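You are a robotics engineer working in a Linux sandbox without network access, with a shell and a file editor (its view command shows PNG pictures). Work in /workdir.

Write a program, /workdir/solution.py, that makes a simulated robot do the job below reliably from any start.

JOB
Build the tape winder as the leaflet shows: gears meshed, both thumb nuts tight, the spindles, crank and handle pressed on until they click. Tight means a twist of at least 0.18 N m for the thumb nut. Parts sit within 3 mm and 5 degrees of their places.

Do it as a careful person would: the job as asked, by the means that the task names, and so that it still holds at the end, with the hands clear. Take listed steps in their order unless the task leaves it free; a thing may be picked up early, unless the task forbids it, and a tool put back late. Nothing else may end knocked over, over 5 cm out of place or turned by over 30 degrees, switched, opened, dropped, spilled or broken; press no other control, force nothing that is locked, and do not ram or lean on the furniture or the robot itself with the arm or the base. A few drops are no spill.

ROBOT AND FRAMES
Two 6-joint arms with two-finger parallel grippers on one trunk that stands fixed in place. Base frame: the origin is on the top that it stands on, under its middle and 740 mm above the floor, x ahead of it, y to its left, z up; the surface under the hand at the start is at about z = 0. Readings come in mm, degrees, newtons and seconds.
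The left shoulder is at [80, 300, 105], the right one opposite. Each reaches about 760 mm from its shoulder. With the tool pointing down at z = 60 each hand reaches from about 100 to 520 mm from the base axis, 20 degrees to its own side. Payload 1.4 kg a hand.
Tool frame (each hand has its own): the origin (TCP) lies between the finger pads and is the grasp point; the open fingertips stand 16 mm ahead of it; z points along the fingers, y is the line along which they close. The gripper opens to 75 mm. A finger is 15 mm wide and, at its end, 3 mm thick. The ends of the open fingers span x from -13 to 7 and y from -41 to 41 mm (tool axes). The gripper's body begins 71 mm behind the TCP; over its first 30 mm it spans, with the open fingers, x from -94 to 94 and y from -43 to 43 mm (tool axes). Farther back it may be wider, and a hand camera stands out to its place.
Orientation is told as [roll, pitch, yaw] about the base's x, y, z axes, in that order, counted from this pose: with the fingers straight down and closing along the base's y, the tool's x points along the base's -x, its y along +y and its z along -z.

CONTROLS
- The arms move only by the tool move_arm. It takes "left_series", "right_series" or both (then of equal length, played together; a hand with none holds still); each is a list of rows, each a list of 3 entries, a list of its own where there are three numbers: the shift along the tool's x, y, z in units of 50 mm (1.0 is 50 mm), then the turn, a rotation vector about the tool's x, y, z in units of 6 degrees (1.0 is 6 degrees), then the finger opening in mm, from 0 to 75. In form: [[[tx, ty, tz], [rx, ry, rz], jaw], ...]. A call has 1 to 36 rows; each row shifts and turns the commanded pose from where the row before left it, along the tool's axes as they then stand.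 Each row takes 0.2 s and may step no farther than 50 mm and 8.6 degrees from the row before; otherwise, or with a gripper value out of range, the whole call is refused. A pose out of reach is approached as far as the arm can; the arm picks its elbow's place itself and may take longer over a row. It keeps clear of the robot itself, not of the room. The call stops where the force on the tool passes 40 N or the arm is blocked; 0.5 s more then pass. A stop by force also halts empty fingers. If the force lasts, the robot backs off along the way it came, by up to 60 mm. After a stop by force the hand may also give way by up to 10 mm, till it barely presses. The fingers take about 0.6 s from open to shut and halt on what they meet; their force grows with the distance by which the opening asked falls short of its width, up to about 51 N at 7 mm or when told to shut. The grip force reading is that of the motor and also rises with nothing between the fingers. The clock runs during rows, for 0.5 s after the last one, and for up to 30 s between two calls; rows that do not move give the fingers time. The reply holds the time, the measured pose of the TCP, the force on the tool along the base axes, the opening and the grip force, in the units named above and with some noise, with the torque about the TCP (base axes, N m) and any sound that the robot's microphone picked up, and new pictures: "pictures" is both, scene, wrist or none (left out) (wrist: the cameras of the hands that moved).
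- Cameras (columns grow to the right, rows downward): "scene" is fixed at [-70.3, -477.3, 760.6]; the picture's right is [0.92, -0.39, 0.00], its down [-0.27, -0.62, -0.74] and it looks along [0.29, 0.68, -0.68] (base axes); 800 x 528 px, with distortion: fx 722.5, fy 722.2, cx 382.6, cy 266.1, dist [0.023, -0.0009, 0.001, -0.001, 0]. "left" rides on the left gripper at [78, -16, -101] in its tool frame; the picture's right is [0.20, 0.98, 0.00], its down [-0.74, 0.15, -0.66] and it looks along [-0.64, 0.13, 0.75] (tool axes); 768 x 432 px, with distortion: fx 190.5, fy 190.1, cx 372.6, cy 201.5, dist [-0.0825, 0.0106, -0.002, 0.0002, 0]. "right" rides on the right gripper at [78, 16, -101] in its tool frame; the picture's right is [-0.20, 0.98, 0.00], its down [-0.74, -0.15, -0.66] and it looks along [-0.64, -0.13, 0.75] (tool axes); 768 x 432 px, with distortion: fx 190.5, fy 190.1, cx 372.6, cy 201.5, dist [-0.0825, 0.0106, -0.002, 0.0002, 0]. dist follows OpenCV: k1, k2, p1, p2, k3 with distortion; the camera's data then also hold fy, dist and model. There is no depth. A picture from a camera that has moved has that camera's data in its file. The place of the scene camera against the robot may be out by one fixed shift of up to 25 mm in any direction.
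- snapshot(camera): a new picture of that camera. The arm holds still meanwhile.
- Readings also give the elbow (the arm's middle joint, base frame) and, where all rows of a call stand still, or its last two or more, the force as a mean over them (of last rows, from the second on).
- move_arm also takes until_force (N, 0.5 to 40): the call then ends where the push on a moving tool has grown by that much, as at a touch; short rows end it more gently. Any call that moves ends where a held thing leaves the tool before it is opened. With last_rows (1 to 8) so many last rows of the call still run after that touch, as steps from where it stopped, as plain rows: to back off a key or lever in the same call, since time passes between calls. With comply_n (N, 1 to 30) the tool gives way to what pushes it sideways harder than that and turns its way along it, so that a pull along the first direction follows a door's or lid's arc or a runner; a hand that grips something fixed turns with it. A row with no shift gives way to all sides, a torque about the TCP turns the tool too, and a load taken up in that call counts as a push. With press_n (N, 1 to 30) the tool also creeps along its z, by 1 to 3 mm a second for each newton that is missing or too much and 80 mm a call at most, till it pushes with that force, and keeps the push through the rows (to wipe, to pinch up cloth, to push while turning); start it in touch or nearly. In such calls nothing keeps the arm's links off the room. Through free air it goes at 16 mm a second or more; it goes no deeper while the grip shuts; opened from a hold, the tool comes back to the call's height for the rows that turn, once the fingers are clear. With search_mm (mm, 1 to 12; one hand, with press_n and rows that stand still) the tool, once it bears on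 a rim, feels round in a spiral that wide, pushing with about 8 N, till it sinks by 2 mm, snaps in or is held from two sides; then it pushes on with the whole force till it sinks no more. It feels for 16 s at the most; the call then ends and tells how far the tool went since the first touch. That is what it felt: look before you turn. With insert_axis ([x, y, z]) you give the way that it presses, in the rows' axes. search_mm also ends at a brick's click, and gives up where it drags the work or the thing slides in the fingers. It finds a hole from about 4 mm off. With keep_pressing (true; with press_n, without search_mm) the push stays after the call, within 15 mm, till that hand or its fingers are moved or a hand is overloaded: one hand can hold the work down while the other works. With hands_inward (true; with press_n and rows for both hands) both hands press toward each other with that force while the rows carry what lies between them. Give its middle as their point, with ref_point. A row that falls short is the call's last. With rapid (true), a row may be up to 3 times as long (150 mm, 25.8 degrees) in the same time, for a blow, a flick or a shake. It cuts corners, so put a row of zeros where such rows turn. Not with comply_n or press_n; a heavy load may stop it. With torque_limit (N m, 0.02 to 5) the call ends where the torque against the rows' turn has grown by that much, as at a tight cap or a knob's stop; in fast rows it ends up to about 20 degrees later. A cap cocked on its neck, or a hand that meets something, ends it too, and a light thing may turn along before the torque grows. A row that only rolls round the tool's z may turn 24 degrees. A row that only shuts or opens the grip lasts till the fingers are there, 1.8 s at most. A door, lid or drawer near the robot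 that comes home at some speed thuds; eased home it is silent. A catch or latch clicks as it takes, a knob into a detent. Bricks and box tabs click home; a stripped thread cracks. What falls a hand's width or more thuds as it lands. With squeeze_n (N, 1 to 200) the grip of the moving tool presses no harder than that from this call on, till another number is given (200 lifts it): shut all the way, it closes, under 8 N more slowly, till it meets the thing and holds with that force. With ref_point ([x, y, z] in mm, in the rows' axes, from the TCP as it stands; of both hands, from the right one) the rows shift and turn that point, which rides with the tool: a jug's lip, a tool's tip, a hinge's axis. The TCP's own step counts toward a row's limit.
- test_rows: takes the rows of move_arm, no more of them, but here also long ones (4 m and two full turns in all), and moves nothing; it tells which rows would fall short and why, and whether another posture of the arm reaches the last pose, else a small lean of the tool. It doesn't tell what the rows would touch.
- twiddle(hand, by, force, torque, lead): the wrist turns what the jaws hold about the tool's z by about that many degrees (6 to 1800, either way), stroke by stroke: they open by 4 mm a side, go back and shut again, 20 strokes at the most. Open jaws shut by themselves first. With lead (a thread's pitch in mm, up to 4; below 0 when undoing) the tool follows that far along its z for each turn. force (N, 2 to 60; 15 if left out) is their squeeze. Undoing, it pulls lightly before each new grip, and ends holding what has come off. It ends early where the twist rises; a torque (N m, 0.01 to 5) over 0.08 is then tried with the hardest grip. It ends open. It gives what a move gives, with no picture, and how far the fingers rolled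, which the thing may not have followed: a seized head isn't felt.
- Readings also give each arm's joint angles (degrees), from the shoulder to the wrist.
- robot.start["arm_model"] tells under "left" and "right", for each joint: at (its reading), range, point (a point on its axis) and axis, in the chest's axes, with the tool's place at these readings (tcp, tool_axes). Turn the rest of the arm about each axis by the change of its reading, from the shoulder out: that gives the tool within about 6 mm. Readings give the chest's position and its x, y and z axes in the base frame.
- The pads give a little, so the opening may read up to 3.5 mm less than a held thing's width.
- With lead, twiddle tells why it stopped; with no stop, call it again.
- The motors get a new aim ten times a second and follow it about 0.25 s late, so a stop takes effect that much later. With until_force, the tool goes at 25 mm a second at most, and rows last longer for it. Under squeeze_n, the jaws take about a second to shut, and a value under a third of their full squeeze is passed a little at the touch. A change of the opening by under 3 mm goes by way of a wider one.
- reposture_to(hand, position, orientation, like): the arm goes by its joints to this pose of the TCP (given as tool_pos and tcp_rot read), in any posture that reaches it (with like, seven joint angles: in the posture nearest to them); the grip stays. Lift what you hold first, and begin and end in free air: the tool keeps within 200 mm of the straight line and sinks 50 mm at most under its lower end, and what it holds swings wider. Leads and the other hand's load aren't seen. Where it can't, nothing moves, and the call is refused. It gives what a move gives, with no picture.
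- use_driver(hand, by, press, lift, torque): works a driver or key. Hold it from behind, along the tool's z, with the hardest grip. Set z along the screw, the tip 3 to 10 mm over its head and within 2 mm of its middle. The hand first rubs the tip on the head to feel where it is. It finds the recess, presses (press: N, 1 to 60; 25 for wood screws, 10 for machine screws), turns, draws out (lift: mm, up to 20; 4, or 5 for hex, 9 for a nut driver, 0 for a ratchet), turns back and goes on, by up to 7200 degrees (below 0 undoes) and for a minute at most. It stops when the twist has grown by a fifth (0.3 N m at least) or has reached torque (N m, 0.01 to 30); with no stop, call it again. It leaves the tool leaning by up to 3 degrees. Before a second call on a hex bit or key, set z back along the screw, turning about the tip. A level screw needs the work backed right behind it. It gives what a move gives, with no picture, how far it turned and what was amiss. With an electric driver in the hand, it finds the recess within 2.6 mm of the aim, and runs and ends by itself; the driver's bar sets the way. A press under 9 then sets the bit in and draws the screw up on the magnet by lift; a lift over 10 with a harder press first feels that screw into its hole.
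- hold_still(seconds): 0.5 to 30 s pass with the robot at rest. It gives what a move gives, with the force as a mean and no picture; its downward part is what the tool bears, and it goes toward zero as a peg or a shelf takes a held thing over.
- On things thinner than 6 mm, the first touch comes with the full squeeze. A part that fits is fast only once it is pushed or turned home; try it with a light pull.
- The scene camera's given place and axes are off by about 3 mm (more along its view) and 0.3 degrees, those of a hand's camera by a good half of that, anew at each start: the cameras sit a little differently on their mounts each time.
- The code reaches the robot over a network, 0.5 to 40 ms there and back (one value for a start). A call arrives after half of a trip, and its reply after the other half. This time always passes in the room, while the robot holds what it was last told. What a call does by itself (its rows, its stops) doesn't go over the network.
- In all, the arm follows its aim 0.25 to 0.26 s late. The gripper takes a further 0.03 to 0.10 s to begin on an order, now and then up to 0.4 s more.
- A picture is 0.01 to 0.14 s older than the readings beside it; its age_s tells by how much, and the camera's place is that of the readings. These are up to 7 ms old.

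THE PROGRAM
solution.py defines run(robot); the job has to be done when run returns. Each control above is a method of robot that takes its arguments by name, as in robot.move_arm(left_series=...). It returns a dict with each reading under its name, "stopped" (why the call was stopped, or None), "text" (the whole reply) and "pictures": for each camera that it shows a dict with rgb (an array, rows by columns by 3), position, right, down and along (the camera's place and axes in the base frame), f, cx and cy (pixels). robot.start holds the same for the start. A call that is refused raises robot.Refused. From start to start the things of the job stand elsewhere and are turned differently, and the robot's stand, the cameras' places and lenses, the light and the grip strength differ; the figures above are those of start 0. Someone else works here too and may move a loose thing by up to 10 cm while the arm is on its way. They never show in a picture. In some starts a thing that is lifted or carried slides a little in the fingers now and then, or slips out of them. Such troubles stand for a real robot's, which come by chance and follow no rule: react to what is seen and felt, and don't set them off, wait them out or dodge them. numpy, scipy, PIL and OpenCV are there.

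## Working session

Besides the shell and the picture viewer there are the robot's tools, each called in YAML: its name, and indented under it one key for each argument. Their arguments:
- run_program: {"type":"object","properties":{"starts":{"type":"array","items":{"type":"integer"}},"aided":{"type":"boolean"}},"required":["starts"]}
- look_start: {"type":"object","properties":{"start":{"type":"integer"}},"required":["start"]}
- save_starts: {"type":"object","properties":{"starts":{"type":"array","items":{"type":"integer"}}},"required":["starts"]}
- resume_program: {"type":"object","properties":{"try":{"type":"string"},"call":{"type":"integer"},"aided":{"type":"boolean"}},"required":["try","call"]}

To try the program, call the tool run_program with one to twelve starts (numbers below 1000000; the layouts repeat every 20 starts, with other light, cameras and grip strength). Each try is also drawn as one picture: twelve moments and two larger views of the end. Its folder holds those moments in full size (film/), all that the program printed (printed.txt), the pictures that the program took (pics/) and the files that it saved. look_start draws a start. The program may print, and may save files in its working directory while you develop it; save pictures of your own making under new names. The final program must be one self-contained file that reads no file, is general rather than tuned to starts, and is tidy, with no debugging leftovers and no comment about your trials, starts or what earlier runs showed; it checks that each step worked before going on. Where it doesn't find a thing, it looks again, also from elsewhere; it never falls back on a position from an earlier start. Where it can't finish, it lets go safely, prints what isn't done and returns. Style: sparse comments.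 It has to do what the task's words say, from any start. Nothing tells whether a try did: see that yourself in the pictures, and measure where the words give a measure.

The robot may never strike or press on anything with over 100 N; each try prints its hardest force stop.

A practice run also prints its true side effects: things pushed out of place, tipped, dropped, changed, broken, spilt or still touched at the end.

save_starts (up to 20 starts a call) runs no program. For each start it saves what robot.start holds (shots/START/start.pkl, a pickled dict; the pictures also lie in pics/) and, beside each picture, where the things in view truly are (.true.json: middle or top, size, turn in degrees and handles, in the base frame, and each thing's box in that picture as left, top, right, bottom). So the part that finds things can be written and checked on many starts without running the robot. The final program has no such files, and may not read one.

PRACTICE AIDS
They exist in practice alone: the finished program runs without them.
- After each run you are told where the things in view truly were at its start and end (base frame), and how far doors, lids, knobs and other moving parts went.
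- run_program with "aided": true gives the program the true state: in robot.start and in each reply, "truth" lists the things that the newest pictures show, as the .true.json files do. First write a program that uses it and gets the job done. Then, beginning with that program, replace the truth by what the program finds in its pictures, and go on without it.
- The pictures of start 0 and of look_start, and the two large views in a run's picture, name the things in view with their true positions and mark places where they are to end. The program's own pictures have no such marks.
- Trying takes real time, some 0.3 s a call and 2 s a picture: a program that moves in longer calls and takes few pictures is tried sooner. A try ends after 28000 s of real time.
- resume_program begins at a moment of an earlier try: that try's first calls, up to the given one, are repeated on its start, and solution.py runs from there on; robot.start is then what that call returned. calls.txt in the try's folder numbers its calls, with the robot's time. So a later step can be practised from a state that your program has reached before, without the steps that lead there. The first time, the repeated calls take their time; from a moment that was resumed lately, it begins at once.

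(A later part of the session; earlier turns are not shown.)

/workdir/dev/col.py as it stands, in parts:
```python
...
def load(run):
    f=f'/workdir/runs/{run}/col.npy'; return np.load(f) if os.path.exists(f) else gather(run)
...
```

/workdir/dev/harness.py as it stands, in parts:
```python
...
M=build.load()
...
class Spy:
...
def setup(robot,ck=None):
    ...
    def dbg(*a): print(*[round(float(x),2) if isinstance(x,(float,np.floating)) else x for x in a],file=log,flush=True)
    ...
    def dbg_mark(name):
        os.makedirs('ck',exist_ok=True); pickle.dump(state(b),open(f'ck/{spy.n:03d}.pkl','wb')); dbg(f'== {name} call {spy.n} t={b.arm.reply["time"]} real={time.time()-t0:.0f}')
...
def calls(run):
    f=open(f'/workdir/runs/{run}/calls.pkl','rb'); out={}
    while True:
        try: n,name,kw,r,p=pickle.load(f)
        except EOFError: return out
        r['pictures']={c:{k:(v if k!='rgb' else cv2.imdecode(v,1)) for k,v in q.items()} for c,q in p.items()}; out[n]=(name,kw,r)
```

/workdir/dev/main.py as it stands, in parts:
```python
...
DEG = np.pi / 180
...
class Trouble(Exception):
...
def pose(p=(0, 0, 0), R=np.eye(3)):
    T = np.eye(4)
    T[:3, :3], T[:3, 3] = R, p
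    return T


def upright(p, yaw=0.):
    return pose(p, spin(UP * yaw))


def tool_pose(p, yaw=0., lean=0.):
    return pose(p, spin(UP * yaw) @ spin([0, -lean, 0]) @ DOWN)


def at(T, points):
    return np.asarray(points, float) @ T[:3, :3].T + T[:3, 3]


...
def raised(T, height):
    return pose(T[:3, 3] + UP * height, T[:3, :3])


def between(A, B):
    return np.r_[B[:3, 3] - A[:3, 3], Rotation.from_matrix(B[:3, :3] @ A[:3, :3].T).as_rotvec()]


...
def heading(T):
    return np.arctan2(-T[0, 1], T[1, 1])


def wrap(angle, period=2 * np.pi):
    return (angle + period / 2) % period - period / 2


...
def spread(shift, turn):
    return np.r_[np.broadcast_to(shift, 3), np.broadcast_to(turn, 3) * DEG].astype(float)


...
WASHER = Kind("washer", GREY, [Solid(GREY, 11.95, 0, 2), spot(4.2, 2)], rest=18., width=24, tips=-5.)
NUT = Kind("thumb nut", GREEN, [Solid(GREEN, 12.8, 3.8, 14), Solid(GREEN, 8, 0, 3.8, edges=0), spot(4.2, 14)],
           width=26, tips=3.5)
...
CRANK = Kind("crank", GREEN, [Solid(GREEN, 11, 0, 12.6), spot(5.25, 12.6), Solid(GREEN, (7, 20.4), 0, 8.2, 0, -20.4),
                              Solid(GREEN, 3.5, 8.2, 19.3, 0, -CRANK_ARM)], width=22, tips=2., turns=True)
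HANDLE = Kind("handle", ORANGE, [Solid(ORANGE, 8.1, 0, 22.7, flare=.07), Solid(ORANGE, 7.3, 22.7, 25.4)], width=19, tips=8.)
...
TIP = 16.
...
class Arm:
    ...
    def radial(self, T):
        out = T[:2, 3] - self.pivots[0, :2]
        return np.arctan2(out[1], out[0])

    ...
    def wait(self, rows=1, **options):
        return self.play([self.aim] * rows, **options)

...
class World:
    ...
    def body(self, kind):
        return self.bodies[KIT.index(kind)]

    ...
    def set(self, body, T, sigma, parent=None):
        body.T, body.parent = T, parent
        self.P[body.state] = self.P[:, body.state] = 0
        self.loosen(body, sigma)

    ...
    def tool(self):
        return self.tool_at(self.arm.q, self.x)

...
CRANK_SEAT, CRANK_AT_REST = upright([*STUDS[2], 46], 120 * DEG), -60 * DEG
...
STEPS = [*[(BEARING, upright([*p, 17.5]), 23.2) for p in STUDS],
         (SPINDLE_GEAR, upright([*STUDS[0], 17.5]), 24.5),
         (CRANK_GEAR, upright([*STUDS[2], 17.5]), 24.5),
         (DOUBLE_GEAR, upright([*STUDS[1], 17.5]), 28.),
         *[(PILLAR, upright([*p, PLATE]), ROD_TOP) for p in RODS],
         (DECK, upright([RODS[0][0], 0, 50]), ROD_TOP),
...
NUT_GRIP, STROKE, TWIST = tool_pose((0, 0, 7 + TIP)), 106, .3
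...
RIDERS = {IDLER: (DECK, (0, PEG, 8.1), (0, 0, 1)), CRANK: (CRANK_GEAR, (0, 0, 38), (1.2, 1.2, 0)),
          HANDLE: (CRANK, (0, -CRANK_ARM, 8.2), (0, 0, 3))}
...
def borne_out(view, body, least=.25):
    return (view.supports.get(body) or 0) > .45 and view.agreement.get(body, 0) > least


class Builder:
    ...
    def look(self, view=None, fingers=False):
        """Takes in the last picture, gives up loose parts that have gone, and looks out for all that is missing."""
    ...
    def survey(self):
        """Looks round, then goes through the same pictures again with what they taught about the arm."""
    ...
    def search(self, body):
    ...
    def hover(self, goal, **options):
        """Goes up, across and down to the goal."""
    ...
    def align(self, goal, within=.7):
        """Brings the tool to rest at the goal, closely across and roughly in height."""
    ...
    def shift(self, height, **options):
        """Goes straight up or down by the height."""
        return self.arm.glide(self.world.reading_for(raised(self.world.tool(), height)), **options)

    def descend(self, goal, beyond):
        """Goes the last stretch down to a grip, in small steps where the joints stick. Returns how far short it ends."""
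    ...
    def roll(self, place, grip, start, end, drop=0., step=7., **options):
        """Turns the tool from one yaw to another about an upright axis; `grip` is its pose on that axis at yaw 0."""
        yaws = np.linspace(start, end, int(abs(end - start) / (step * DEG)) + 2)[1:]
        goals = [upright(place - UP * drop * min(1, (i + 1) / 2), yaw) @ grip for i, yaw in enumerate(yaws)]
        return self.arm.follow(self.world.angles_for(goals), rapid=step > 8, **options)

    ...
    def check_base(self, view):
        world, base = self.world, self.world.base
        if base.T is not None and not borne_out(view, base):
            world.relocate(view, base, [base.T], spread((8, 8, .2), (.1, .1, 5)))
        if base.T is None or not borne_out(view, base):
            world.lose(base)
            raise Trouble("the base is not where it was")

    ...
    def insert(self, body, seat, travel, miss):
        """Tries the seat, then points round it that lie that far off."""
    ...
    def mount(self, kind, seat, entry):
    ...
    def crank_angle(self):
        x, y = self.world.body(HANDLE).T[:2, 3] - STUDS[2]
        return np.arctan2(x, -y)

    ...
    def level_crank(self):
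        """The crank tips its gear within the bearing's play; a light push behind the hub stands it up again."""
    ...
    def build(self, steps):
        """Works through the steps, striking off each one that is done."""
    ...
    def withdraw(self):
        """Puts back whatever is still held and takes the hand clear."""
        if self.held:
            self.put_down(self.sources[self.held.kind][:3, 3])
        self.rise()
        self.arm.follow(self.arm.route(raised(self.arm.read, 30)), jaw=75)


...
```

View /tmp/m.png

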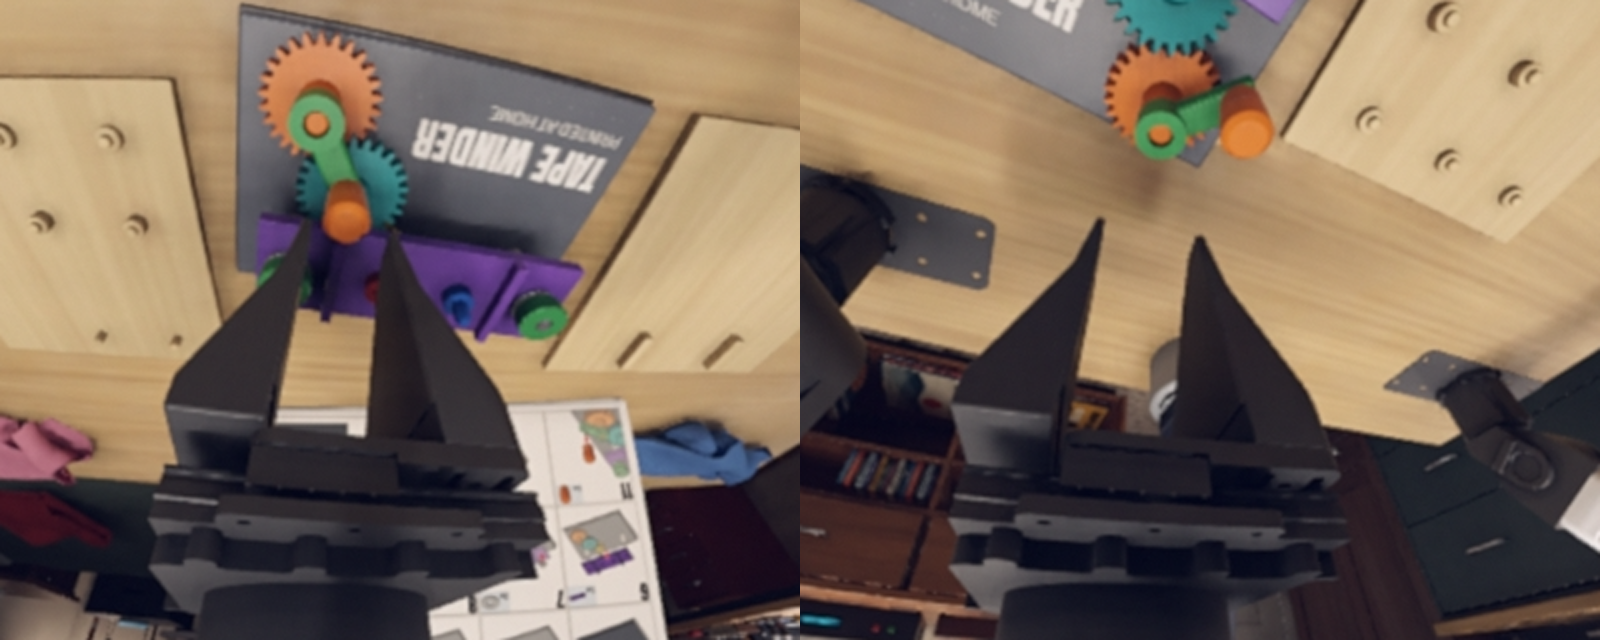

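View /tmp/m2.png

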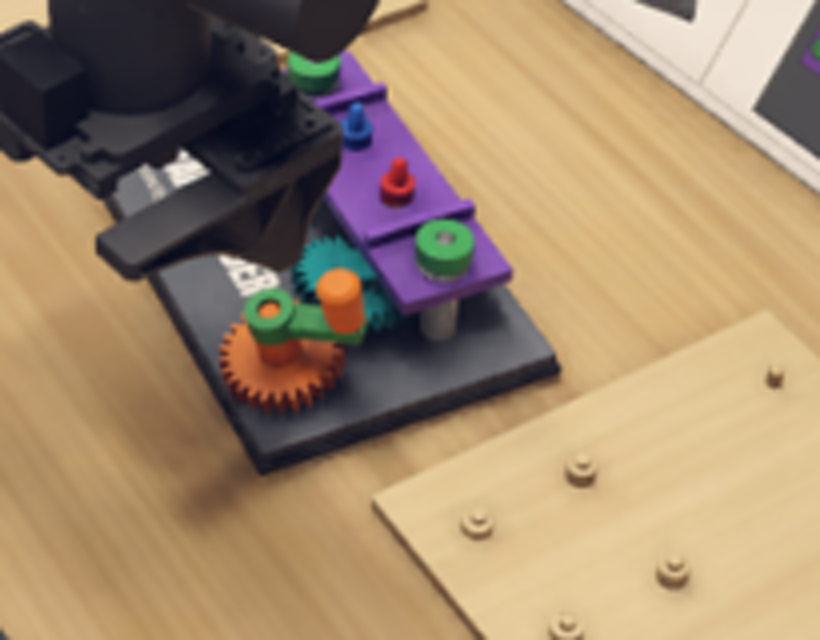

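```bash
cd /workdir; cat > /tmp/t.py <<'E'
import sys,glob,pickle,os,re
for run in sorted(glob.glob('runs/02[34]_*')):
    log=open(run+'/log.txt').read()
    m=re.search(r'== placed handle call (\d+)',log)
    if not m: continue
    n0=int(m.group(1)); f=open(run+'/calls.pkl','rb'); prev=None; out=[]
    while True:
        try: n,name,kw,r,p=pickle.load(f)
        except EOFError: break
        if n>n0 and len(kw['left_series'])==36 and 'rapid' in kw:
            out.append(f"z0 {prev['left_tool_pos'][2]} z {r['left_tool_pos'][2]} F0 {prev['left_force']} F {r['left_force']} T {r['left_torque']} w {r['left_grip_width']}")
        prev=r
    print(run[-11:],*out,[l.split()[2] for l in log.split('\n') if l.startswith('crank off')])
E
python3 /tmp/t.py; cat dev/full.py; cat dev/main.py; grep -n "turn_crank\|level" -r dev/*.py | head
```

```text
023_start60 z0 84.7 z 87.3 F0 [-0.5, -0.3, 1.6] F [1.9, -1.7, 1.4] T [0.01, 0.0, 0.05] w 21.7 ['175.75', '0.1']
023_start61 z0 83.9 z 84.0 F0 [-0.4, -0.5, 0.9] F [2.7, -2.4, 1.4] T [0.05, -0.02, 0.06] w 21.3 ['181.24', '-0.1']
023_start62 z0 87.1 z 91.3 F0 [-0.3, 0.2, 1.6] F [3.5, -4.5, 1.3] T [0.02, -0.03, 0.05] w 21.6 ['176.39', '-1.57']
023_start63 z0 83.1 z 83.1 F0 [1.2, -2.0, 1.5] F [3.0, -3.4, 0.8] T [0.02, 0.0, 0.07] w 21.0 ['180.36', '0.74']
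023_start64 z0 83.0 z 83.7 F0 [0.3, 0.2, 1.5] F [2.0, -3.7, 0.0] T [-0.05, -0.05, 0.1] w 21.3 ['180.99', '4.57', '-2.1']
023_start65 z0 86.8 z 90.6 F0 [-0.6, 0.0, 1.5] F [4.4, -4.2, 0.9] T [0.01, 0.01, 0.05] w 21.4 ['181.29', '-1.93', '1.56']
023_start66 z0 83.9 z 88.8 F0 [-1.2, 0.2, -0.3] F [3.0, -4.2, 1.4] T [0.03, -0.04, 0.07] w 21.3 ['181.96', '4.44', '-2.51', '4.78', '0.3']
023_start67 z0 84.5 z 88.5 F0 [-0.6, -0.3, 1.4] F [4.0, -5.5, 1.8] T [0.03, 0.02, 0.08] w 21.0 ['179.82', '2.16', '-2.28', '4.12', '-0.01']
023_start69 z0 83.8 z 89.2 F0 [-0.3, -0.1, 1.4] F [2.3, -5.2, 2.4] T [0.04, -0.01, 0.08] w 21.5 ['179.89', '1.2']
024_start68 z0 86.3 z 87.6 F0 [-0.8, -0.2, 1.4] F [2.8, -3.1, 1.3] T [-0.02, -0.01, 0.06] w 21.3 ['180.9', '1.9', '-1.47']
024_start70 z0 82.3 z 86.0 F0 [-0.7, 1.4, 0.3] F [-0.6, 0.5, -1.0] T [-0.06, -0.07, 0.04] w 21.5 ['180.41', '3.95', '-1.06']
024_start71 z0 84.9 z 87.3 F0 [-0.7, -0.5, 1.4] F [2.7, -4.6, 1.7] T [0.05, 0.05, 0.09] w 21.1 ['183.32', '3.28', '-0.87']
024_start72 z0 84.1 z 85.8 F0 [0.0, -0.4, 1.2] F [4.3, -3.1, 1.7] T [0.02, -0.02, 0.01] w 21.3 ['180.69', '6.95', '-2.51', '2.51', '-0.99']
024_start73 z0 83.9 z 86.3 F0 [-0.1, 0.4, 0.8] F [3.3, -3.6, 1.5] T [0.06, -0.04, 0.06] w 21.2 ['180.17', '4.39', '-3.22', '1.32']
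024_start74 z0 84.1 z 85.9 F0 [-0.2, -0.6, 1.5] F [3.6, -3.2, 1.3] T [-0.03, -0.03, 0.05] w 22.1 ['180.05', '3.6', '-1.41']
024_start75 z0 85.1 z 90.5 F0 [0.3, -0.6, 2.0] F [4.2, -1.9, 2.2] T [0.05, -0.11, 0.03] w 21.6 ['180.54']
024_start76 z0 86.0 z 87.8 F0 [0.3, 0.6, 1.3] F [3.1, -3.1, 2.1] T [0.02, 0.0, 0.02] w 21.3 ['181.07', '8.37', '0.17']
024_start77 z0 82.7 z 85.0 F0 [-0.1, -0.1, 0.8] F [2.9, -2.4, 0.7] T [0.05, 0.02, 0.06] w 21.6 ['180.87', '1.25']
024_start78 z0 85.0 z 85.1 F0 [-0.1, -1.1, 2.1] F [1.8, 0.4, -0.3] T [-0.05, -0.03, 0.04] w 21.4 ['177.88', '4.95', '1.59']
import sys; sys.path.insert(0,'/workdir/dev')
from harness import *
from main import run
"""Builds the tape winder with the left arm, guided by its wrist camera.

A Kalman filter fits edge models of the parts to every picture and, along with their poses, learns
how the arm truly stands against its readings. Lengths are in mm.
"""
import cv2
import numpy as np
from scipy.spatial.transform import Rotation

DEG = np.pi / 180
DOWN = np.diag([-1., 1., -1.])
UP = np.array([0., 0., 1.])
norm = np.linalg.norm


class Trouble(Exception):
    pass


def spin(v):
    return cv2.Rodrigues(np.asarray(v, float))[0]


def pose(p=(0, 0, 0), R=np.eye(3)):
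    T = np.eye(4)
    T[:3, :3], T[:3, 3] = R, p
    return T


def upright(p, yaw=0.):
    return pose(p, spin(UP * yaw))


def tool_pose(p, yaw=0., lean=0.):
    return pose(p, spin(UP * yaw) @ spin([0, -lean, 0]) @ DOWN)


def at(T, points):
    return np.asarray(points, float) @ T[:3, :3].T + T[:3, 3]


def inv(T):
    return pose(-T[:3, :3].T @ T[:3, 3], T[:3, :3].T)


def nudged(T, step):
    return pose(T[:3, 3] + step[:3], spin(step[3:]) @ T[:3, :3])


def raised(T, height):
    return pose(T[:3, 3] + UP * height, T[:3, :3])


def between(A, B):
    return np.r_[B[:3, 3] - A[:3, 3], Rotation.from_matrix(B[:3, :3] @ A[:3, :3].T).as_rotvec()]


def line(start, goal, pace=30., turn=6.):
    step = between(start, goal)
    count = int(max(norm(step[:3]) / pace, norm(step[3:]) / (turn * DEG))) + 1
    return [nudged(start, step * (i + 1) / count) for i in range(count)]


def heading(T):
    return np.arctan2(-T[0, 1], T[1, 1])


def wrap(angle, period=2 * np.pi):
    return (angle + period / 2) % period - period / 2


def frame(position, axes):
    u, _, vt = np.linalg.svd(np.array(axes, float).T)
    return pose(position, u @ vt)


def lever(point):
    """Carries a twist about the origin over to the point."""
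    M = np.eye(6)
    M[:3, 3:] = np.cross(np.eye(3), point).T
    return M


def spread(shift, turn):
    return np.r_[np.broadcast_to(shift, 3), np.broadcast_to(turn, 3) * DEG].astype(float)


# ---------------------------------------------------------------- the kit

ANY, WOOD, GREY, RED, ORANGE, YELLOW, GREEN, TEAL, BLUE, PURPLE, OTHER = range(-1, 10)
COARSE, FINE, TEETH, SOFT = 1, 2, 4, 8  # a soft edge shows only against something else
BLUNT = COARSE | FINE | SOFT


class Solid:
    """An upright cylinder, slim cone, gear or (with two sizes) box."""

    def __init__(self, colour, size, z0, z1, x=0., y=0., flare=0., teeth=0, edges=COARSE | FINE):
        self.colour, self.size, self.z0, self.z1, self.x, self.y = colour, size, z0, z1, x, y
        self.flare, self.teeth, self.edges, self.round = flare, teeth, edges, np.isscalar(size)

    def radius(self, z):
        return self.size + self.flare * (z - self.z0)

    def rim(self, z):
        """Points round the solid, with their tangents."""
        if self.round:
            count = max(12, int(self.size * 2.4))
            a = np.arange(count) * 2 * np.pi / count
            return np.c_[np.cos(a), np.sin(a)] * self.radius(z) + [self.x, self.y], np.c_[-np.sin(a), np.cos(a)]
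        corners = np.array([(1, 1), (-1, 1), (-1, -1), (1, -1)]) * self.size + [self.x, self.y]
        points, tangents = [], []
        for a, b in zip(corners, np.roll(corners, -1, 0)):
            count = max(1, int(norm(b - a) / 3.5))
            points += [a + (b - a) * (i + .5) / count for i in range(count)]
            tangents += [(b - a) / norm(b - a)] * count
        return np.array(points), np.array(tangents)

    def outline(self, eye):
        """Rows of point, tangent and use for every edge that may show from the eye."""
        flat, rows = self.z1 - self.z0 < .2, []
        for z in [self.z1] if flat else [self.z0, self.z1]:
            p, t = self.rim(z)
            ones = np.ones(len(p))
            rows.append(np.c_[p, ones * z, t, ones * 0, ones * self.edges])
        if self.round and not flat:
            dx, dy = eye[0] - self.x, eye[1] - self.y
            side = np.arccos(np.clip(self.radius(eye[2]) / (np.hypot(dx, dy) + 1e-6), -1, 1))
            count = int(np.clip((self.z1 - self.z0) / 2.5, 1, 12))
            for a in np.arctan2(dy, dx) + np.array([-side, side]):
                rows.append([(self.x + self.radius(z) * np.cos(a), self.y + self.radius(z) * np.sin(a), z, 0, 0, 1, self.edges)
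                             for z in self.z0 + (self.z1 - self.z0) * (np.arange(count) + .5) / count])
        for side in (-1, 1) if self.teeth else ():
            r = self.teeth
            a = np.arange(r) * 2 * np.pi / r + side * 1.24 / r
            rows.append(np.c_[r * np.cos(a), r * np.sin(a), 0 * a + self.z1,
                              np.cos(a - side * .35), np.sin(a - side * .35), 0 * a, 0 * a + TEETH])
        return np.vstack(rows)

    def hit(self, eye, rays):
        """Distance along each ray to the solid (inf where it misses), and whether it meets a flat end."""
        z = np.sort((np.array([[self.z0], [self.z1]]) - eye[2]) / rays[:, 2], 0)
        o, d = eye[:2] - [self.x, self.y], rays[:, :2]
        if self.round:
            r, growth = self.radius(eye[2]), self.flare * rays[:, 2]
            a, b = (d * d).sum(1) - growth ** 2, d @ o - r * growth
            root = b * b - a * (o @ o - r * r)
            half = np.sqrt(np.maximum(root, 0))
            near, far = (-b - half) / a, np.where(root > 0, (half - b) / a, -1)
        else:
            lo, hi = (-np.array(self.size) - o) / d, (np.array(self.size) - o) / d
            near, far = np.minimum(lo, hi).max(1), np.maximum(lo, hi).min(1)
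        enter = np.maximum(near, z[0])
        return np.where((enter < np.minimum(far, z[1])) & (enter > 0), enter, np.inf), z[0] > near


def spot(radius, z, x=0., y=0., colour=ANY):
    return Solid(colour, radius, z - .1, z + .01 + .1 / radius, x, y)


def gear(colour, teeth, z0, z1):
    return Solid(colour, teeth + .8, z0, z1, teeth=teeth, edges=COARSE)


class Kind:
    """A sort of part: its solids, the height it is laid out at, and where the fingertips hold it."""

    def __init__(self, name, colour, solids, rest=9., width=0., tips=0., turns=False):
        self.name, self.colour, self.solids, self.rest = name, colour, solids, rest
        self.width, self.tips, self.turns = width, tips, turns
        self.teeth = solids[0].teeth
        self.points = np.vstack([np.c_[p, np.full(len(p), z)] for s in solids
                                 for z in np.linspace(s.z0, s.z1, 2 + int((s.z1 - s.z0) / 5)) for p in [s.rim(z)[0]]])
        self.height = max(s.z1 for s in solids)
        self.middle = (self.points.min(0) + self.points.max(0)) / 2
        self.radius = norm(self.points - self.middle, axis=1).max() + 1


STUDS = [(30.2, -21.25), (-6.7, -42.5), (-43.6, -63.75)]
RODS = [(30.3, -68.), (30.3, 68.)]
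PLATE, ROD_TOP, CRANK_ARM, PEG = 16., 74.2, 33.9, 21.2

BASE = Kind("base", GREY, [Solid(GREY, (72.45, 102.3), 7.9, PLATE, edges=BLUNT), Solid(GREY, (74.7, 104.8), 4.1, 7.9, edges=BLUNT)]
            + [Solid(GREY, r, PLATE, z, *p, flare) for p in STUDS for r, z, flare in ((5.8, 16.6, 0), (4, 23, -.16))]
            + [Solid(GREY, 3.88, PLATE, ROD_TOP, *p) for p in RODS], rest=0., turns=True)
BEARING = Kind("bearing", RED, [Solid(ANY, 10.8, 0, 7), spot(9.2, 7, colour=RED), spot(6.1, 7)],
               rest=15., width=22, tips=0.)
SPINDLE_GEAR = Kind("spindle gear", YELLOW, [gear(YELLOW, 16, 12, 20.4), Solid(YELLOW, 13.5, 0, 12),
                                             Solid(YELLOW, 5.95, 20.4, 40.7), Solid(YELLOW, 2.9, 40.7, 46)],
                    width=12, tips=23.)
CRANK_GEAR = Kind("crank gear", ORANGE, [gear(ORANGE, 26, 0, 10.4), Solid(ORANGE, 10, 10.4, 28.5),
                                         Solid(ORANGE, 4.95, 28.5, 38)], width=20, tips=13.)
DOUBLE_GEAR = Kind("double gear", TEAL, [gear(TEAL, 26, 12, 20.1), Solid(TEAL, 16.8, 0, 12, edges=COARSE),
                                         Solid(TEAL, 9.8, 20.1, 28)], width=20, tips=21.3)
PILLAR = Kind("pillar", GREY, [Solid(GREY, 8, 0, 34), spot(4.2, 34)], width=16, tips=16.)
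DECK = Kind("deck", PURPLE, [Solid(PURPLE, (27, 84), 0, 8.1), Solid(PURPLE, 3, 8.1, 13, 0, PEG), spot(7.1, 8.1, 0, -21.3)]
            + [Solid(PURPLE, (27, 2.55), 8.1, 16, 0, y) for y in (-45.1, 45.1)]
            + [spot(4.55, 8.1, 0, y) for y in (-68.1, 68.1)], rest=18., width=54, tips=-5., turns=True)
WASHER = Kind("washer", GREY, [Solid(GREY, 11.95, 0, 2), spot(4.2, 2)], rest=18., width=24, tips=-5.)
NUT = Kind("thumb nut", GREEN, [Solid(GREEN, 12.8, 3.8, 14), Solid(GREEN, 8, 0, 3.8, edges=0), spot(4.2, 14)],
           width=26, tips=3.5)
IDLER, DRIVE = (Kind(name, colour, [Solid(colour, 8, 0, 8.2), Solid(colour, 4.05, 8.2, 18.2, edges=BLUNT),
                                    Solid(colour, 2.6, 18.2, 20.8, edges=BLUNT)], width=16, tips=2.5)
                for name, colour in (("idler spindle", BLUE), ("drive spindle", RED)))
CRANK = Kind("crank", GREEN, [Solid(GREEN, 11, 0, 12.6), spot(5.25, 12.6), Solid(GREEN, (7, 20.4), 0, 8.2, 0, -20.4),
                              Solid(GREEN, 3.5, 8.2, 19.3, 0, -CRANK_ARM)], width=22, tips=2., turns=True)
HANDLE = Kind("handle", ORANGE, [Solid(ORANGE, 8.1, 0, 22.7, flare=.07), Solid(ORANGE, 7.3, 22.7, 25.4)], width=19, tips=8.)
KIT = [BASE, DECK, SPINDLE_GEAR, CRANK_GEAR, DOUBLE_GEAR, CRANK, *[BEARING] * 3, *[NUT] * 2, *[WASHER] * 2,
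       *[PILLAR] * 2, IDLER, DRIVE, HANDLE]

# One finger in tool axes, y counted from its pad: the line that shows against the table, and its bulk.
FINGER_LINE = np.array([(7, 17.5, -35), (7, 7, -10), (7, 3, 15.5), (7, 0, 16), (-5.5, 0, 16), (-17, 0, 2), (-25, 0, -10)])
FINGER_BULK = np.array([[(7, 0, 16), (7, 3, 16), (-5.5, 0, 16), (-17, 0, 2), (7, 7, -10), (7, 0, -10), (-25, 0, -10)],
                        [(7, 7, -10), (7, 0, -10), (-25, 0, -10), (7, 26, -55), (7, 26, -65), (7, 0, -65), (-45, 0, -45)]])
TIP = 16.


# ---------------------------------------------------------------- pictures

# Colour, its range of hue, and its least saturation and brightness: in ordinary light, then in a glare.
SHADES = [(RED, 320, 375, .3, 30), (ORANGE, 15, 24, .45, 30), (ORANGE, 8, 29, .56, 30), (YELLOW, 29, 62, .58, 30),
          (GREEN, 80, 155, .3, 30), (TEAL, 155, 203, .25, 30), (BLUE, 205, 240, .5, 30), (PURPLE, 250, 312, .3, 30),
          (ORANGE, 15, 27, .38, 135), (YELLOW, 42, 62, .48, 135), (GREEN, 100, 150, .2, 135), (TEAL, 155, 190, .18, 135),
          (PURPLE, 255, 310, .13, 135)]


def colour_map(rgb):
    """Labels each pixel with a colour of the kit, taking the wood in view as the white balance."""
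    x = rgb[:260:3, ::3].reshape(-1, 3) + 1.
    warm, cool = np.log(x[:, 0] / x[:, 1]), np.log(x[:, 2] / x[:, 1])
    woody = (x[:, 1] > 60) & (x[:, 0] < 254) & (warm > 0) & (warm < .45) & (cool < -.15) & (cool > -.8)
    usual = np.array([205., 172., 118.])
    gain = usual / np.median(x[woody], 0) if woody.sum() > 200 else 1.
    balanced = (cv2.GaussianBlur(rgb.astype("f4"), (0, 0), .7) * gain).astype("f4")
    h, s, v = cv2.split(cv2.cvtColor(balanced, cv2.COLOR_RGB2HSV))
    labels = np.full(h.shape, OTHER, "u1")
    labels[(h > 24) & (h < 52)] = WOOD
    labels[(s < .31) | ((h > 170) & (h < 260) & (s < .42))] = GREY
    for colour, lo, hi, saturation, brightness in SHADES:
        labels[((h - lo) % 360 < hi - lo) & (s > saturation) & (v > brightness)] = colour
    cross = cv2.getStructuringElement(cv2.MORPH_CROSS, (3, 3))
    for colour, fringe in ((RED, (ORANGE, OTHER)), (GREEN, (OTHER,)), (TEAL, (GREY, OTHER)), (BLUE, (GREY, OTHER)), (PURPLE, (OTHER,))):
        labels[(cv2.dilate((labels == colour).astype("u1"), cross) > 0) & np.isin(labels, fringe)] = colour
    return labels


def alike(labels, colour):
    """Orange looks red in the shade."""
    return np.where(labels == ORANGE, RED, labels) == np.where(colour == ORANGE, RED, colour)


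def sample(image, uv, mode=cv2.INTER_LINEAR):
    uv = uv.astype("f4")
    if uv.ndim == 2:
        return cv2.remap(image, uv[:, None, 0], uv[:, None, 1], mode)[:, 0]
    return cv2.remap(image, uv[..., 0], uv[..., 1], mode)


class View:
    """A wrist picture; `T` is the camera's present best pose."""

    def __init__(self, picture, q, width, mount):
        self.rgb, self.q, self.width = picture["rgb"], q, width
        self.K = np.array([[picture["f"], 0, picture["cx"]], [0, picture["fy"], picture["cy"]], [0, 0, 1]])
        self.dist = np.array(picture["dist"], float)
        self.light = cv2.GaussianBlur(self.rgb.astype("f4") ** 2 / 255, (0, 0), .6)
        self.labels = colour_map(self.rgb)
        self.T = mount
        free = np.zeros(self.labels.shape, "u1")
< truncated lines 292-1273 >
...      place = at(world.base.T @ seat, [0, 0, min(off[2], 9.5) - 3.5])
            self.roll(place, inv(body.T), yaw, yaw + turn, touching=True, still=2)
            yaw += turn

    def clicked(self, body):
        return body.kind in CLICKING and any("snap" in sound for sound in self.arm.sounds)

    def push_home(self, body, seat, travel, leeway):
        """Presses the body down, harder if it sticks on the way. Tells whether it got home."""
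        kind, left = body.kind, self.off(body, seat)[2]
        home = 10 if kind is WASHER else min(5, .62 * travel)
        for force in (6, 8, 11, 14) if kind in CLICKING else (6, 8, 11):
            self.press(force, max(left, 0), 4. if left > 20 else 2.5)
            *aside, left = self.off(body, seat)[:3]
            dbg("  in", self.off(body, seat), *self.arm.sounds)  #DBG
            if self.clicked(body):
                return True
            if norm(aside) > leeway or force > 6 and left > max(travel - 2, home + .8):
                return False
            if kind not in CLICKING and left < (home if force > 6 else home - 2.5):
                return True
        return False

    def insert(self, body, seat, travel, miss):
        """Tries the seat, then points round it that lie that far off."""
        for k in range(5):
            aside = np.r_[spin(UP * (k * np.pi / 2 + miss))[:2, 0] * miss * (k > 0), 0, 0, 0, 0]
            if k:
                self.shift(travel + 6 - self.off(body, seat)[2])
            self.align(self.poised(body, nudged(seat, aside), travel + 4))
            dbg("  over", self.off(body, seat), aside[:2])  #DBG
            if body.kind is DOUBLE_GEAR:
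                self.mesh(body, seat)
            if self.push_home(body, seat, travel, 3.3 + miss / 2):
                return
            if not miss:
                break
        raise Trouble("it does not go on")

    def release(self, body, seat):
        """Lets go, and checks from above that the body sits on its seat."""
        world, kind = self.world, body.kind
        left = upright(seat[:3, 3], heading(inv(world.base.T) @ world.place_of(body)))
        self.held = self.arm.load = None
        self.arm.wait(2, jaw=kind.width + 9)
        play = 2 if kind is HANDLE else .3
        sigma = spread((play, play, 2), (1, 1, 3 * bool(kind.teeth or kind.turns)))
        world.set(body, left, sigma, world.base)
        self.shift(max(25, kind.height - kind.tips + 12), still=2, picture=True)
        for again in (False, True):
            if again:
                self.hover(self.askance(raised(world.tool(), 10)), picture=True)
            view = self.look()
            if not borne_out(view, body):
                world.relocate(view, body, [raised(left, z) for z in (0, 4, 8, 13)], sigma)
            dbg("  left at", self.off(body, seat), view.supports.get(body), view.agreement.get(body))  #DBG
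            if borne_out(view, body) or self.clicked(body):
                break
        if self.clicked(body):
            return
        if not borne_out(view, body, .18):
            world.lose(body)
            raise Trouble("it did not stay where it was put")
        if self.off(body, seat)[2] > 2.5:
            raise Trouble("it stands too high")

    def recover(self):
        """Gets the hand clear after a mishap, with its load if it still has one."""
        if self.held and not self.arm.load:
            self.world.lose(self.held)
            self.held = None
        if not self.held and self.arm.jaw < self.arm.width - 2:
            self.arm.wait(2, jaw=self.arm.width + 10)
        self.rise()

    def mount(self, kind, seat, entry):
        world = self.world
        body = min((b for b in world.bodies if b.kind is kind and b not in self.mounted),
                   key=lambda b: np.inf if b.T is None else norm(b.T[:2, 3] - self.arm.pivots[0, :2]))
        travel, tried = entry - seat[2, 3], []
        for _ in range(10):
            try:
                for needed in (world.base, body):
                    if needed.T is None:
                        self.search(needed)
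                if self.held is not body:
                    self.pick(body, seat, travel)
                leaning = -body.T[2, 2] < np.cos(10 * DEG)
                if kind is HANDLE and leaning or kind in (IDLER, DRIVE) and len(tried) in (2, 5):
                    self.put_down(self.sources[NUT][:3, 3])
                    self.pick(body, seat, travel)
                miss = (0, 1.6, 2.8)[len(tried) % 3]
                turned = self.choose_yaw(body, seat, travel, tried)
                if kind in RIDERS:
                    self.look_at_carrier(body, turned)
                self.present(body, self.on_carrier(kind, turned), travel)
                aimed = self.on_carrier(kind, turned)
                self.insert(body, aimed, travel, miss)
                self.release(body, aimed)
                self.mounted.append(body)
                dbg_mark("placed " + kind.name)  #DBG
                return body
            except Trouble as why:
                print(f"{kind.name}: {why}")
                dbg("TROUBLE", kind.name, why)  #DBG
                self.recover()
        raise Trouble(f"the {kind.name} is not in place")

    # A nut, given by the point on the base at which its underside is reckoned to be

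    def swing(self, point, turn, **options):
        """Turns the hand about the nut's rod, to that many degrees from the arm's direction. Returns how far it went."""
        place = at(self.world.base.T, point)
        out = self.arm.radial(pose(place))
        start = wrap(heading(self.world.tool()) - out)
        self.roll(place, NUT_GRIP, out + start, out + turn * DEG, **options)
        return start - wrap(heading(self.world.tool()) - out)

    def take_nut(self, point, squeeze, look):
        """Swings the open fingers back, high enough to clear the deck's rib, and shuts them on the nut."""
        world, arm = self.world, self.arm
        clear = np.r_[point[:2], max(point[2] + .7, NUT_SEAT + 5.5)]
        lift = at(world.base.T @ pose(clear), NUT_GRIP[:3, 3])[2] - world.tool()[2, 3]
        if lift > 3:
            self.shift(lift)
        self.swing(clear, STROKE, step=18, jaw=42, picture=look, still=2, torque_limit=.45)
        if arm.reply["stopped"]:
            raise Trouble("the fingers caught on something")
        if look:
            world.loosen(world.base, spread((1, 1, 0), (0, 0, 1)))
            self.check_base(self.look())
        goal = upright(at(world.base.T, point), heading(world.tool())) @ NUT_GRIP
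        dbg("  nut", self.mounted[-1].T[:3, 3], between(world.tool(), goal)[:3], "base", world.base.T[:2, 3], heading(world.base.T) / DEG, arm.reply["time"])  #DBG
        if norm(between(world.tool(), goal)[:3]) > 2.5:
            arm.glide(world.reading_for(goal), pace=2)
        arm.wait(1, jaw=0, squeeze_n=squeeze)
        if abs(arm.width + 1 - NUT.width) > 4:
            raise Trouble("the fingers missed it")

    def run_down(self, nut, point, idle):
        """Turns the nut on, stroke by stroke, till it stops. `idle` gathers the twist read while it runs free."""
        arm = self.arm
        for stroke in range(16):
            self.take_nut(point, 20, stroke % 5 == 0)
            fast = point[2] > NUT_SEAT + 1.6
            turned = self.swing(point, -STROKE, step=15 if fast else 7, drop=1.5, touching=True, torque_limit=.25 if fast else .12)
            stopped, twist = arm.reply["stopped"], arm.reply["left_torque"][2]
            nut.T[2, 3] = point[2] = max(NUT_SEAT, point[2] - PITCH * turned / (2 * np.pi))
            self.world.loosen(nut, spread((0, 0, .3), 0))
            dbg("  stroke", turned / DEG, point[2] - NUT_SEAT, stopped, arm.reply["left_torque"], arm.reply["left_force"], arm.width)  #DBG
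            arm.wait(1, jaw=34)
            if not stopped:
                idle.append(twist)
            elif point[2] < NUT_SEAT + 3:
                return
        raise Trouble("it does not come down")

    def tighten(self, point, idle):
        """Turns on in small steps, with the hardest grip, till the twist read is well over the one asked."""
        arm = self.arm
        self.take_nut(point, 200, True)
        place, yaw, twists = at(self.world.base.T, point), heading(self.world.tool()), [0.]
        while len(twists) < 32 and np.mean(twists[-2:]) < TWIST:
            self.roll(place, NUT_GRIP, yaw, yaw - 4 * DEG, 1.5, touching=True, still=2)
            twists.append(arm.reply["left_torque"][2] - idle)
            yaw -= 4 * DEG
        dbg("  twists", np.array(twists), idle)  #DBG
        arm.play(line(arm.aim, arm.read))
        arm.wait(1, jaw=34)
        if np.mean(twists[-2:]) < TWIST:
            raise Trouble("it is not tight yet")
        print(f"thumb nut: tightened with {twists[-1]:.2f} N m")

    def screw(self, nut, seat):
        point, idle = seat[:3, 3].copy(), []
        for _ in range(4):
            try:
                if self.world.base.T is None:
                    self.search(self.world.base)
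                place = at(self.world.base.T, point)
                self.hover(upright(place + UP * 20, self.arm.radial(pose(place)) + STROKE * DEG) @ NUT_GRIP, jaw=42, picture=True)
                self.check_base(self.look())
                self.shift(max(point[2], NUT_SEAT + 5) - point[2] - 19)
                self.run_down(nut, point, idle)
                self.tighten(point, np.median(idle or .1))
                self.shift(25)
                dbg_mark("tight")  #DBG
                return
            except Trouble as why:
                print(f"thumb nut: {why}")
                dbg("TROUBLE", "screw", why)  #DBG
                self.recover()
        raise Trouble("the thumb nut is not tight")

    # The crank

    def crank_angle(self):
        x, y = self.world.body(HANDLE).T[:2, 3] - STUDS[2]
        return np.arctan2(x, -y)

    def turn_crank(self):
        """Pushes the crank round, with its handle loose between the fingers, till it points as in the leaflet."""
        world, crank, handle = self.world, self.world.body(CRANK), self.world.body(HANDLE)
        grip = tool_pose((0, -CRANK_ARM, 22 + TIP), -90 * DEG)
        rest, slack, way = upright(CRANK_SEAT[:3, 3], CRANK_AT_REST), {1: 14 * DEG, -1: 10 * DEG, 0: 0}, 0
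        for attempt in range(6):
            left = wrap(self.crank_angle() - CRANK_AT_REST - np.pi / 2) + np.pi / 2
            dbg("crank off", left / DEG, wrap(heading(crank.T) - CRANK_AT_REST) / DEG, handle.T[:3, 3])  #DBG
            if abs(left) < (1.6 + .3 * attempt) * DEG:
                return
            slack[way] += np.clip(way * left * .3, -2 * DEG, 2 * DEG)
            way = 1 if left > 0 else -1
            place, end = at(world.base.T, rest[:3, 3]), heading(world.base.T @ rest)
            start = upright(place, end + left) @ grip
            self.hover(raised(start, 18), jaw=HANDLE.width + 14)
            self.align(raised(start, 18), 1.2)
            self.descend(start, 4)
            self.arm.wait(1, jaw=HANDLE.width + 2.5)
            self.roll(place, grip, end + left, end - way * slack[way], step=4, still=2)
            dbg("  turned", between(world.tool(), upright(place, end) @ grip), self.arm.width, self.arm.reply["left_force"])  #DBG
            self.arm.wait(1, jaw=HANDLE.width + 14)
            world.set(crank, rest, spread((.3, .3, .5), (.5, .5, 6)), world.base)
            world.set(handle, rest @ pose(RIDERS[HANDLE][1]), spread((3, 3, .5), (.5, .5, 0)), world.base)
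            self.shift(35, still=2, picture=True)
            view = self.look()
            if not borne_out(view, handle, .15):
                break
        raise Trouble("the crank does not point as in the leaflet")

    def level_crank(self):
        """The crank tips its gear within the bearing's play; a light push behind the hub stands it up again."""
        behind = at(self.world.place_of(self.world.body(CRANK)), [0, 6.5, CRANK.solids[0].z1])
        goal = tool_pose(behind + UP * (TIP + 8), heading(self.world.base.T))
        self.hover(goal, jaw=4)
        self.align(goal)
        self.press(5, 8, 2.5)
        self.shift(30)

    # The whole

    def build(self, steps):
        """Works through the steps, striking off each one that is done."""
        while steps:
            kind, seat, entry = steps[0]
            body = self.mount(kind, seat, entry)
            if kind is NUT:
                self.screw(body, seat)
            if kind is HANDLE:
                self.turn_crank()
                self.level_crank()
            del steps[0]

    def inspect(self):
        """Looks the winder over from two sides. Returns the names of the outer parts that neither view bears out."""
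        self.rise()
        self.arm.wait(1, jaw=75)
        x, y = self.world.base.T[:2, 3]
        views = [self.visit(x - 10, y + side, 135, yaw, 0) for side, yaw in ((-25, 0), (-10, -70))]
        outer = [b for b in self.mounted if b.kind not in (BEARING, SPINDLE_GEAR, PILLAR, WASHER)]
        dbg("final", [(b.kind.name, [(round(v.supports.get(b) or -1, 2), round(v.agreement.get(b, -1), 2)) for v in views]) for b in outer])  #DBG
        dbg("crank", heading(self.world.body(CRANK).T) / DEG)  #DBG
        return [b.kind.name for b in outer if not any(borne_out(view, b, .15) for view in views)]

    def withdraw(self):
        """Puts back whatever is still held and takes the hand clear."""
        if self.held:
            self.put_down(self.sources[self.held.kind][:3, 3])
        self.rise()
        self.arm.follow(self.arm.route(raised(self.arm.read, 30)), jaw=75)


def run(robot):
    builder, steps = Builder(robot), list(STEPS)
    builder = dbg_builder(robot)  #DBG
    try:
        builder.survey()
        builder.build(steps)
        amiss = builder.inspect()
        print(f"Not seen in place at the end: {', '.join(amiss)}." if amiss else "The tape winder is built.")
    except (Trouble, robot.Refused) as why:
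        print(f"Stopped: {why}. Not done: {', '.join(step[0].name for step in steps)}.")
    try:
        builder.withdraw()
    except (Trouble, robot.Refused):
        robot.move_arm(left_series=[[[0, 0, 0], [0, 0, 0], 75]])
dev/col2.py:19:        P=v.on_level(uv,0); d=v.rays(uv)
dev/main.py:295:    def on_level(self, uv, z):
dev/main.py:816:        level, best = at(T, body.kind.middle)[2], (0, T)
dev/main.py:817:        centre = view.on_level(blob.mean(0), level)[0]
dev/main.py:831:            T = nudged(T, np.r_[centre - view.on_level(grid[own].mean(0), level)[0], 0, 0, 0])
dev/main.py:843:            if not known and view.rays(blob.mean(0))[0, 2] < -.4 and NEAR < view.on_level(blob.mean(0), 15)[0, 0] < FAR:
dev/main.py:848:        points = view.on_level(blob[::1 + len(blob) // 200], kind.rest + kind.middle[2] * (kind is not BASE))
dev/main.py:885:        centre = view.on_level(blob.mean(0), kind.rest + kind.middle[2] * (kind is not BASE))[0]
dev/main.py:1451:    def turn_crank(self):
dev/main.py:1480:    def level_crank(self):
```

```bash
cd /workdir; cp src/f_job.py dev/f_job_024.py; cat dev/ed.py dev/build.py; python3 - <<'E'
import sys; sys.path.insert(0,'dev'); from ed import sub
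s=open('src/f_job.py').read()
a=s.index('    def turn_crank(self):'); b=s.index('    def level_crank(self):')
new='''    def turn_hub(self, turn):
        """Takes the crank by its hub and turns it, as far as the wrist allows. Returns the angle that it should have."""
        world, arm, angle = self.world, self.arm, self.crank_angle()
        place, grip = at(world.base.T, CRANK_SEAT[:3, 3]), tool_pose((0, 0, 3 + TIP))
        out = arm.radial(pose(place))
        start = wrap(heading(world.base.T) + angle + np.pi / 2 - out, np.pi)
        if abs(turn) > 165 * DEG and turn * start > 0:
            turn -= np.copysign(2 * np.pi, turn)
        end = np.clip(start + turn, -STROKE * DEG, STROKE * DEG)
        goal = upright(place, out + start) @ grip
        self.hover(raised(goal, 16), jaw=CRANK.width + 14, picture=True)
        self.check_base(self.look())
        place = at(world.base.T, CRANK_SEAT[:3, 3])
        goal = upright(place, out + start) @ grip
        self.align(raised(goal, 16))
        self.descend(goal, 2)
        arm.wait(1, jaw=0, squeeze_n=15)
        dbg("  hub", between(world.tool(), goal)[:3], arm.width, start / DEG, end / DEG)  #DBG
        start = wrap(heading(world.tool()) - out)
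        self.roll(place, grip, out + start, out + end, drop=1., step=5, touching=True, still=2, torque_limit=.2)
        dbg("  turned", world.tool()[:3, 3] - goal[:3, 3], arm.width, arm.reply["left_force"], arm.reply["left_torque"], arm.reply["stopped"])  #DBG
        angle += wrap(heading(world.tool()) - out) - start
        arm.wait(1, jaw=CRANK.width + 14)
        return angle

    def turn_crank(self, wanted=CRANK_AT_REST):
        """Turns the crank till it points as in the leaflet."""
        world, crank, handle = self.world, self.world.body(CRANK), self.world.body(HANDLE)
        for attempt in range(7):
            left = wrap(wanted - self.crank_angle())
            dbg("crank off", left / DEG, wrap(wanted - heading(crank.T)) / DEG, handle.T[:3, 3])  #DBG
            if abs(left) < (1.4 + .3 * attempt) * DEG:
                return
            turned = upright(CRANK_SEAT[:3, 3], self.turn_hub(left))
            world.set(crank, turned, spread((.3, .3, .5), (.5, .5, 4)), world.base)
            world.set(handle, turned @ pose(RIDERS[HANDLE][1]), spread((2, 2, .5), (.5, .5, 0)), world.base)
            self.shift(45, still=2, picture=True)
            if not borne_out(self.look(), handle, .15):
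                break
        raise Trouble("the crank does not point as in the leaflet")

'''
open('src/f_job.py','w').write(s[:a]+new+s[b:])
E
cat > solution.py <<'E'
import sys; sys.path.insert(0,'/workdir/dev')
from harness import *
from main import *
def run(robot):
    b=setup(robot); b.survey(); b.sources[NUT]=upright([*np.mean([o.T[:2,3] for o in b.world.bodies if o.kind in (NUT,WASHER) and o.T is not None],0),9])
    b.build([STEPS[i] for i in (0,1,2,3,4,5,15)])
    b.mount(*STEPS[16])
    try:
        for k in range(4):
            b.turn_crank(); M.dbg_mark('rest')
            b.turn_crank(120*DEG); M.dbg_mark('back')
        b.turn_crank()
    except Trouble as e: print(e)
    b.withdraw()
E
python3 -c "
import sys; sys.path.insert(0,'dev'); import build; build.load()"
```

```text
def sub(path,a,b,n=1):
    path='/workdir/src/'+{'a':'a_geo','b':'b_parts','c':'c_view','d':'d_arm','e':'e_world','f':'f_job'}.get(path,path)+'.py'
    s=open(path).read(); assert s.count(a)>=1,(path,a); open(path,'w').write(s.replace(a,b) if n==0 else s.replace(a,b,n))
import glob,sys,re
def source(debug=True):
    s=''.join(open(f).read() for f in sorted(glob.glob('/workdir/src/*.py')))
    if not debug: s=''.join(l for l in s.splitlines(True) if '#DBG' not in l)
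    return s
def load():
    import types,numpy as np
    open('/workdir/dev/main.py','w').write(source())
    m=types.ModuleType('main'); m.__file__='/workdir/dev/main.py'; sys.modules['main']=m
    np.set_printoptions(precision=2,suppress=True,linewidth=200)
    m.dbg=lambda *a: print(*[round(float(x),2) if isinstance(x,(float,np.floating)) else x for x in a])
    exec(compile(source(),'/workdir/dev/main.py','exec'),m.__dict__); return m
if __name__=='__main__': open('/workdir/solution.py','w').write(source(False))
```

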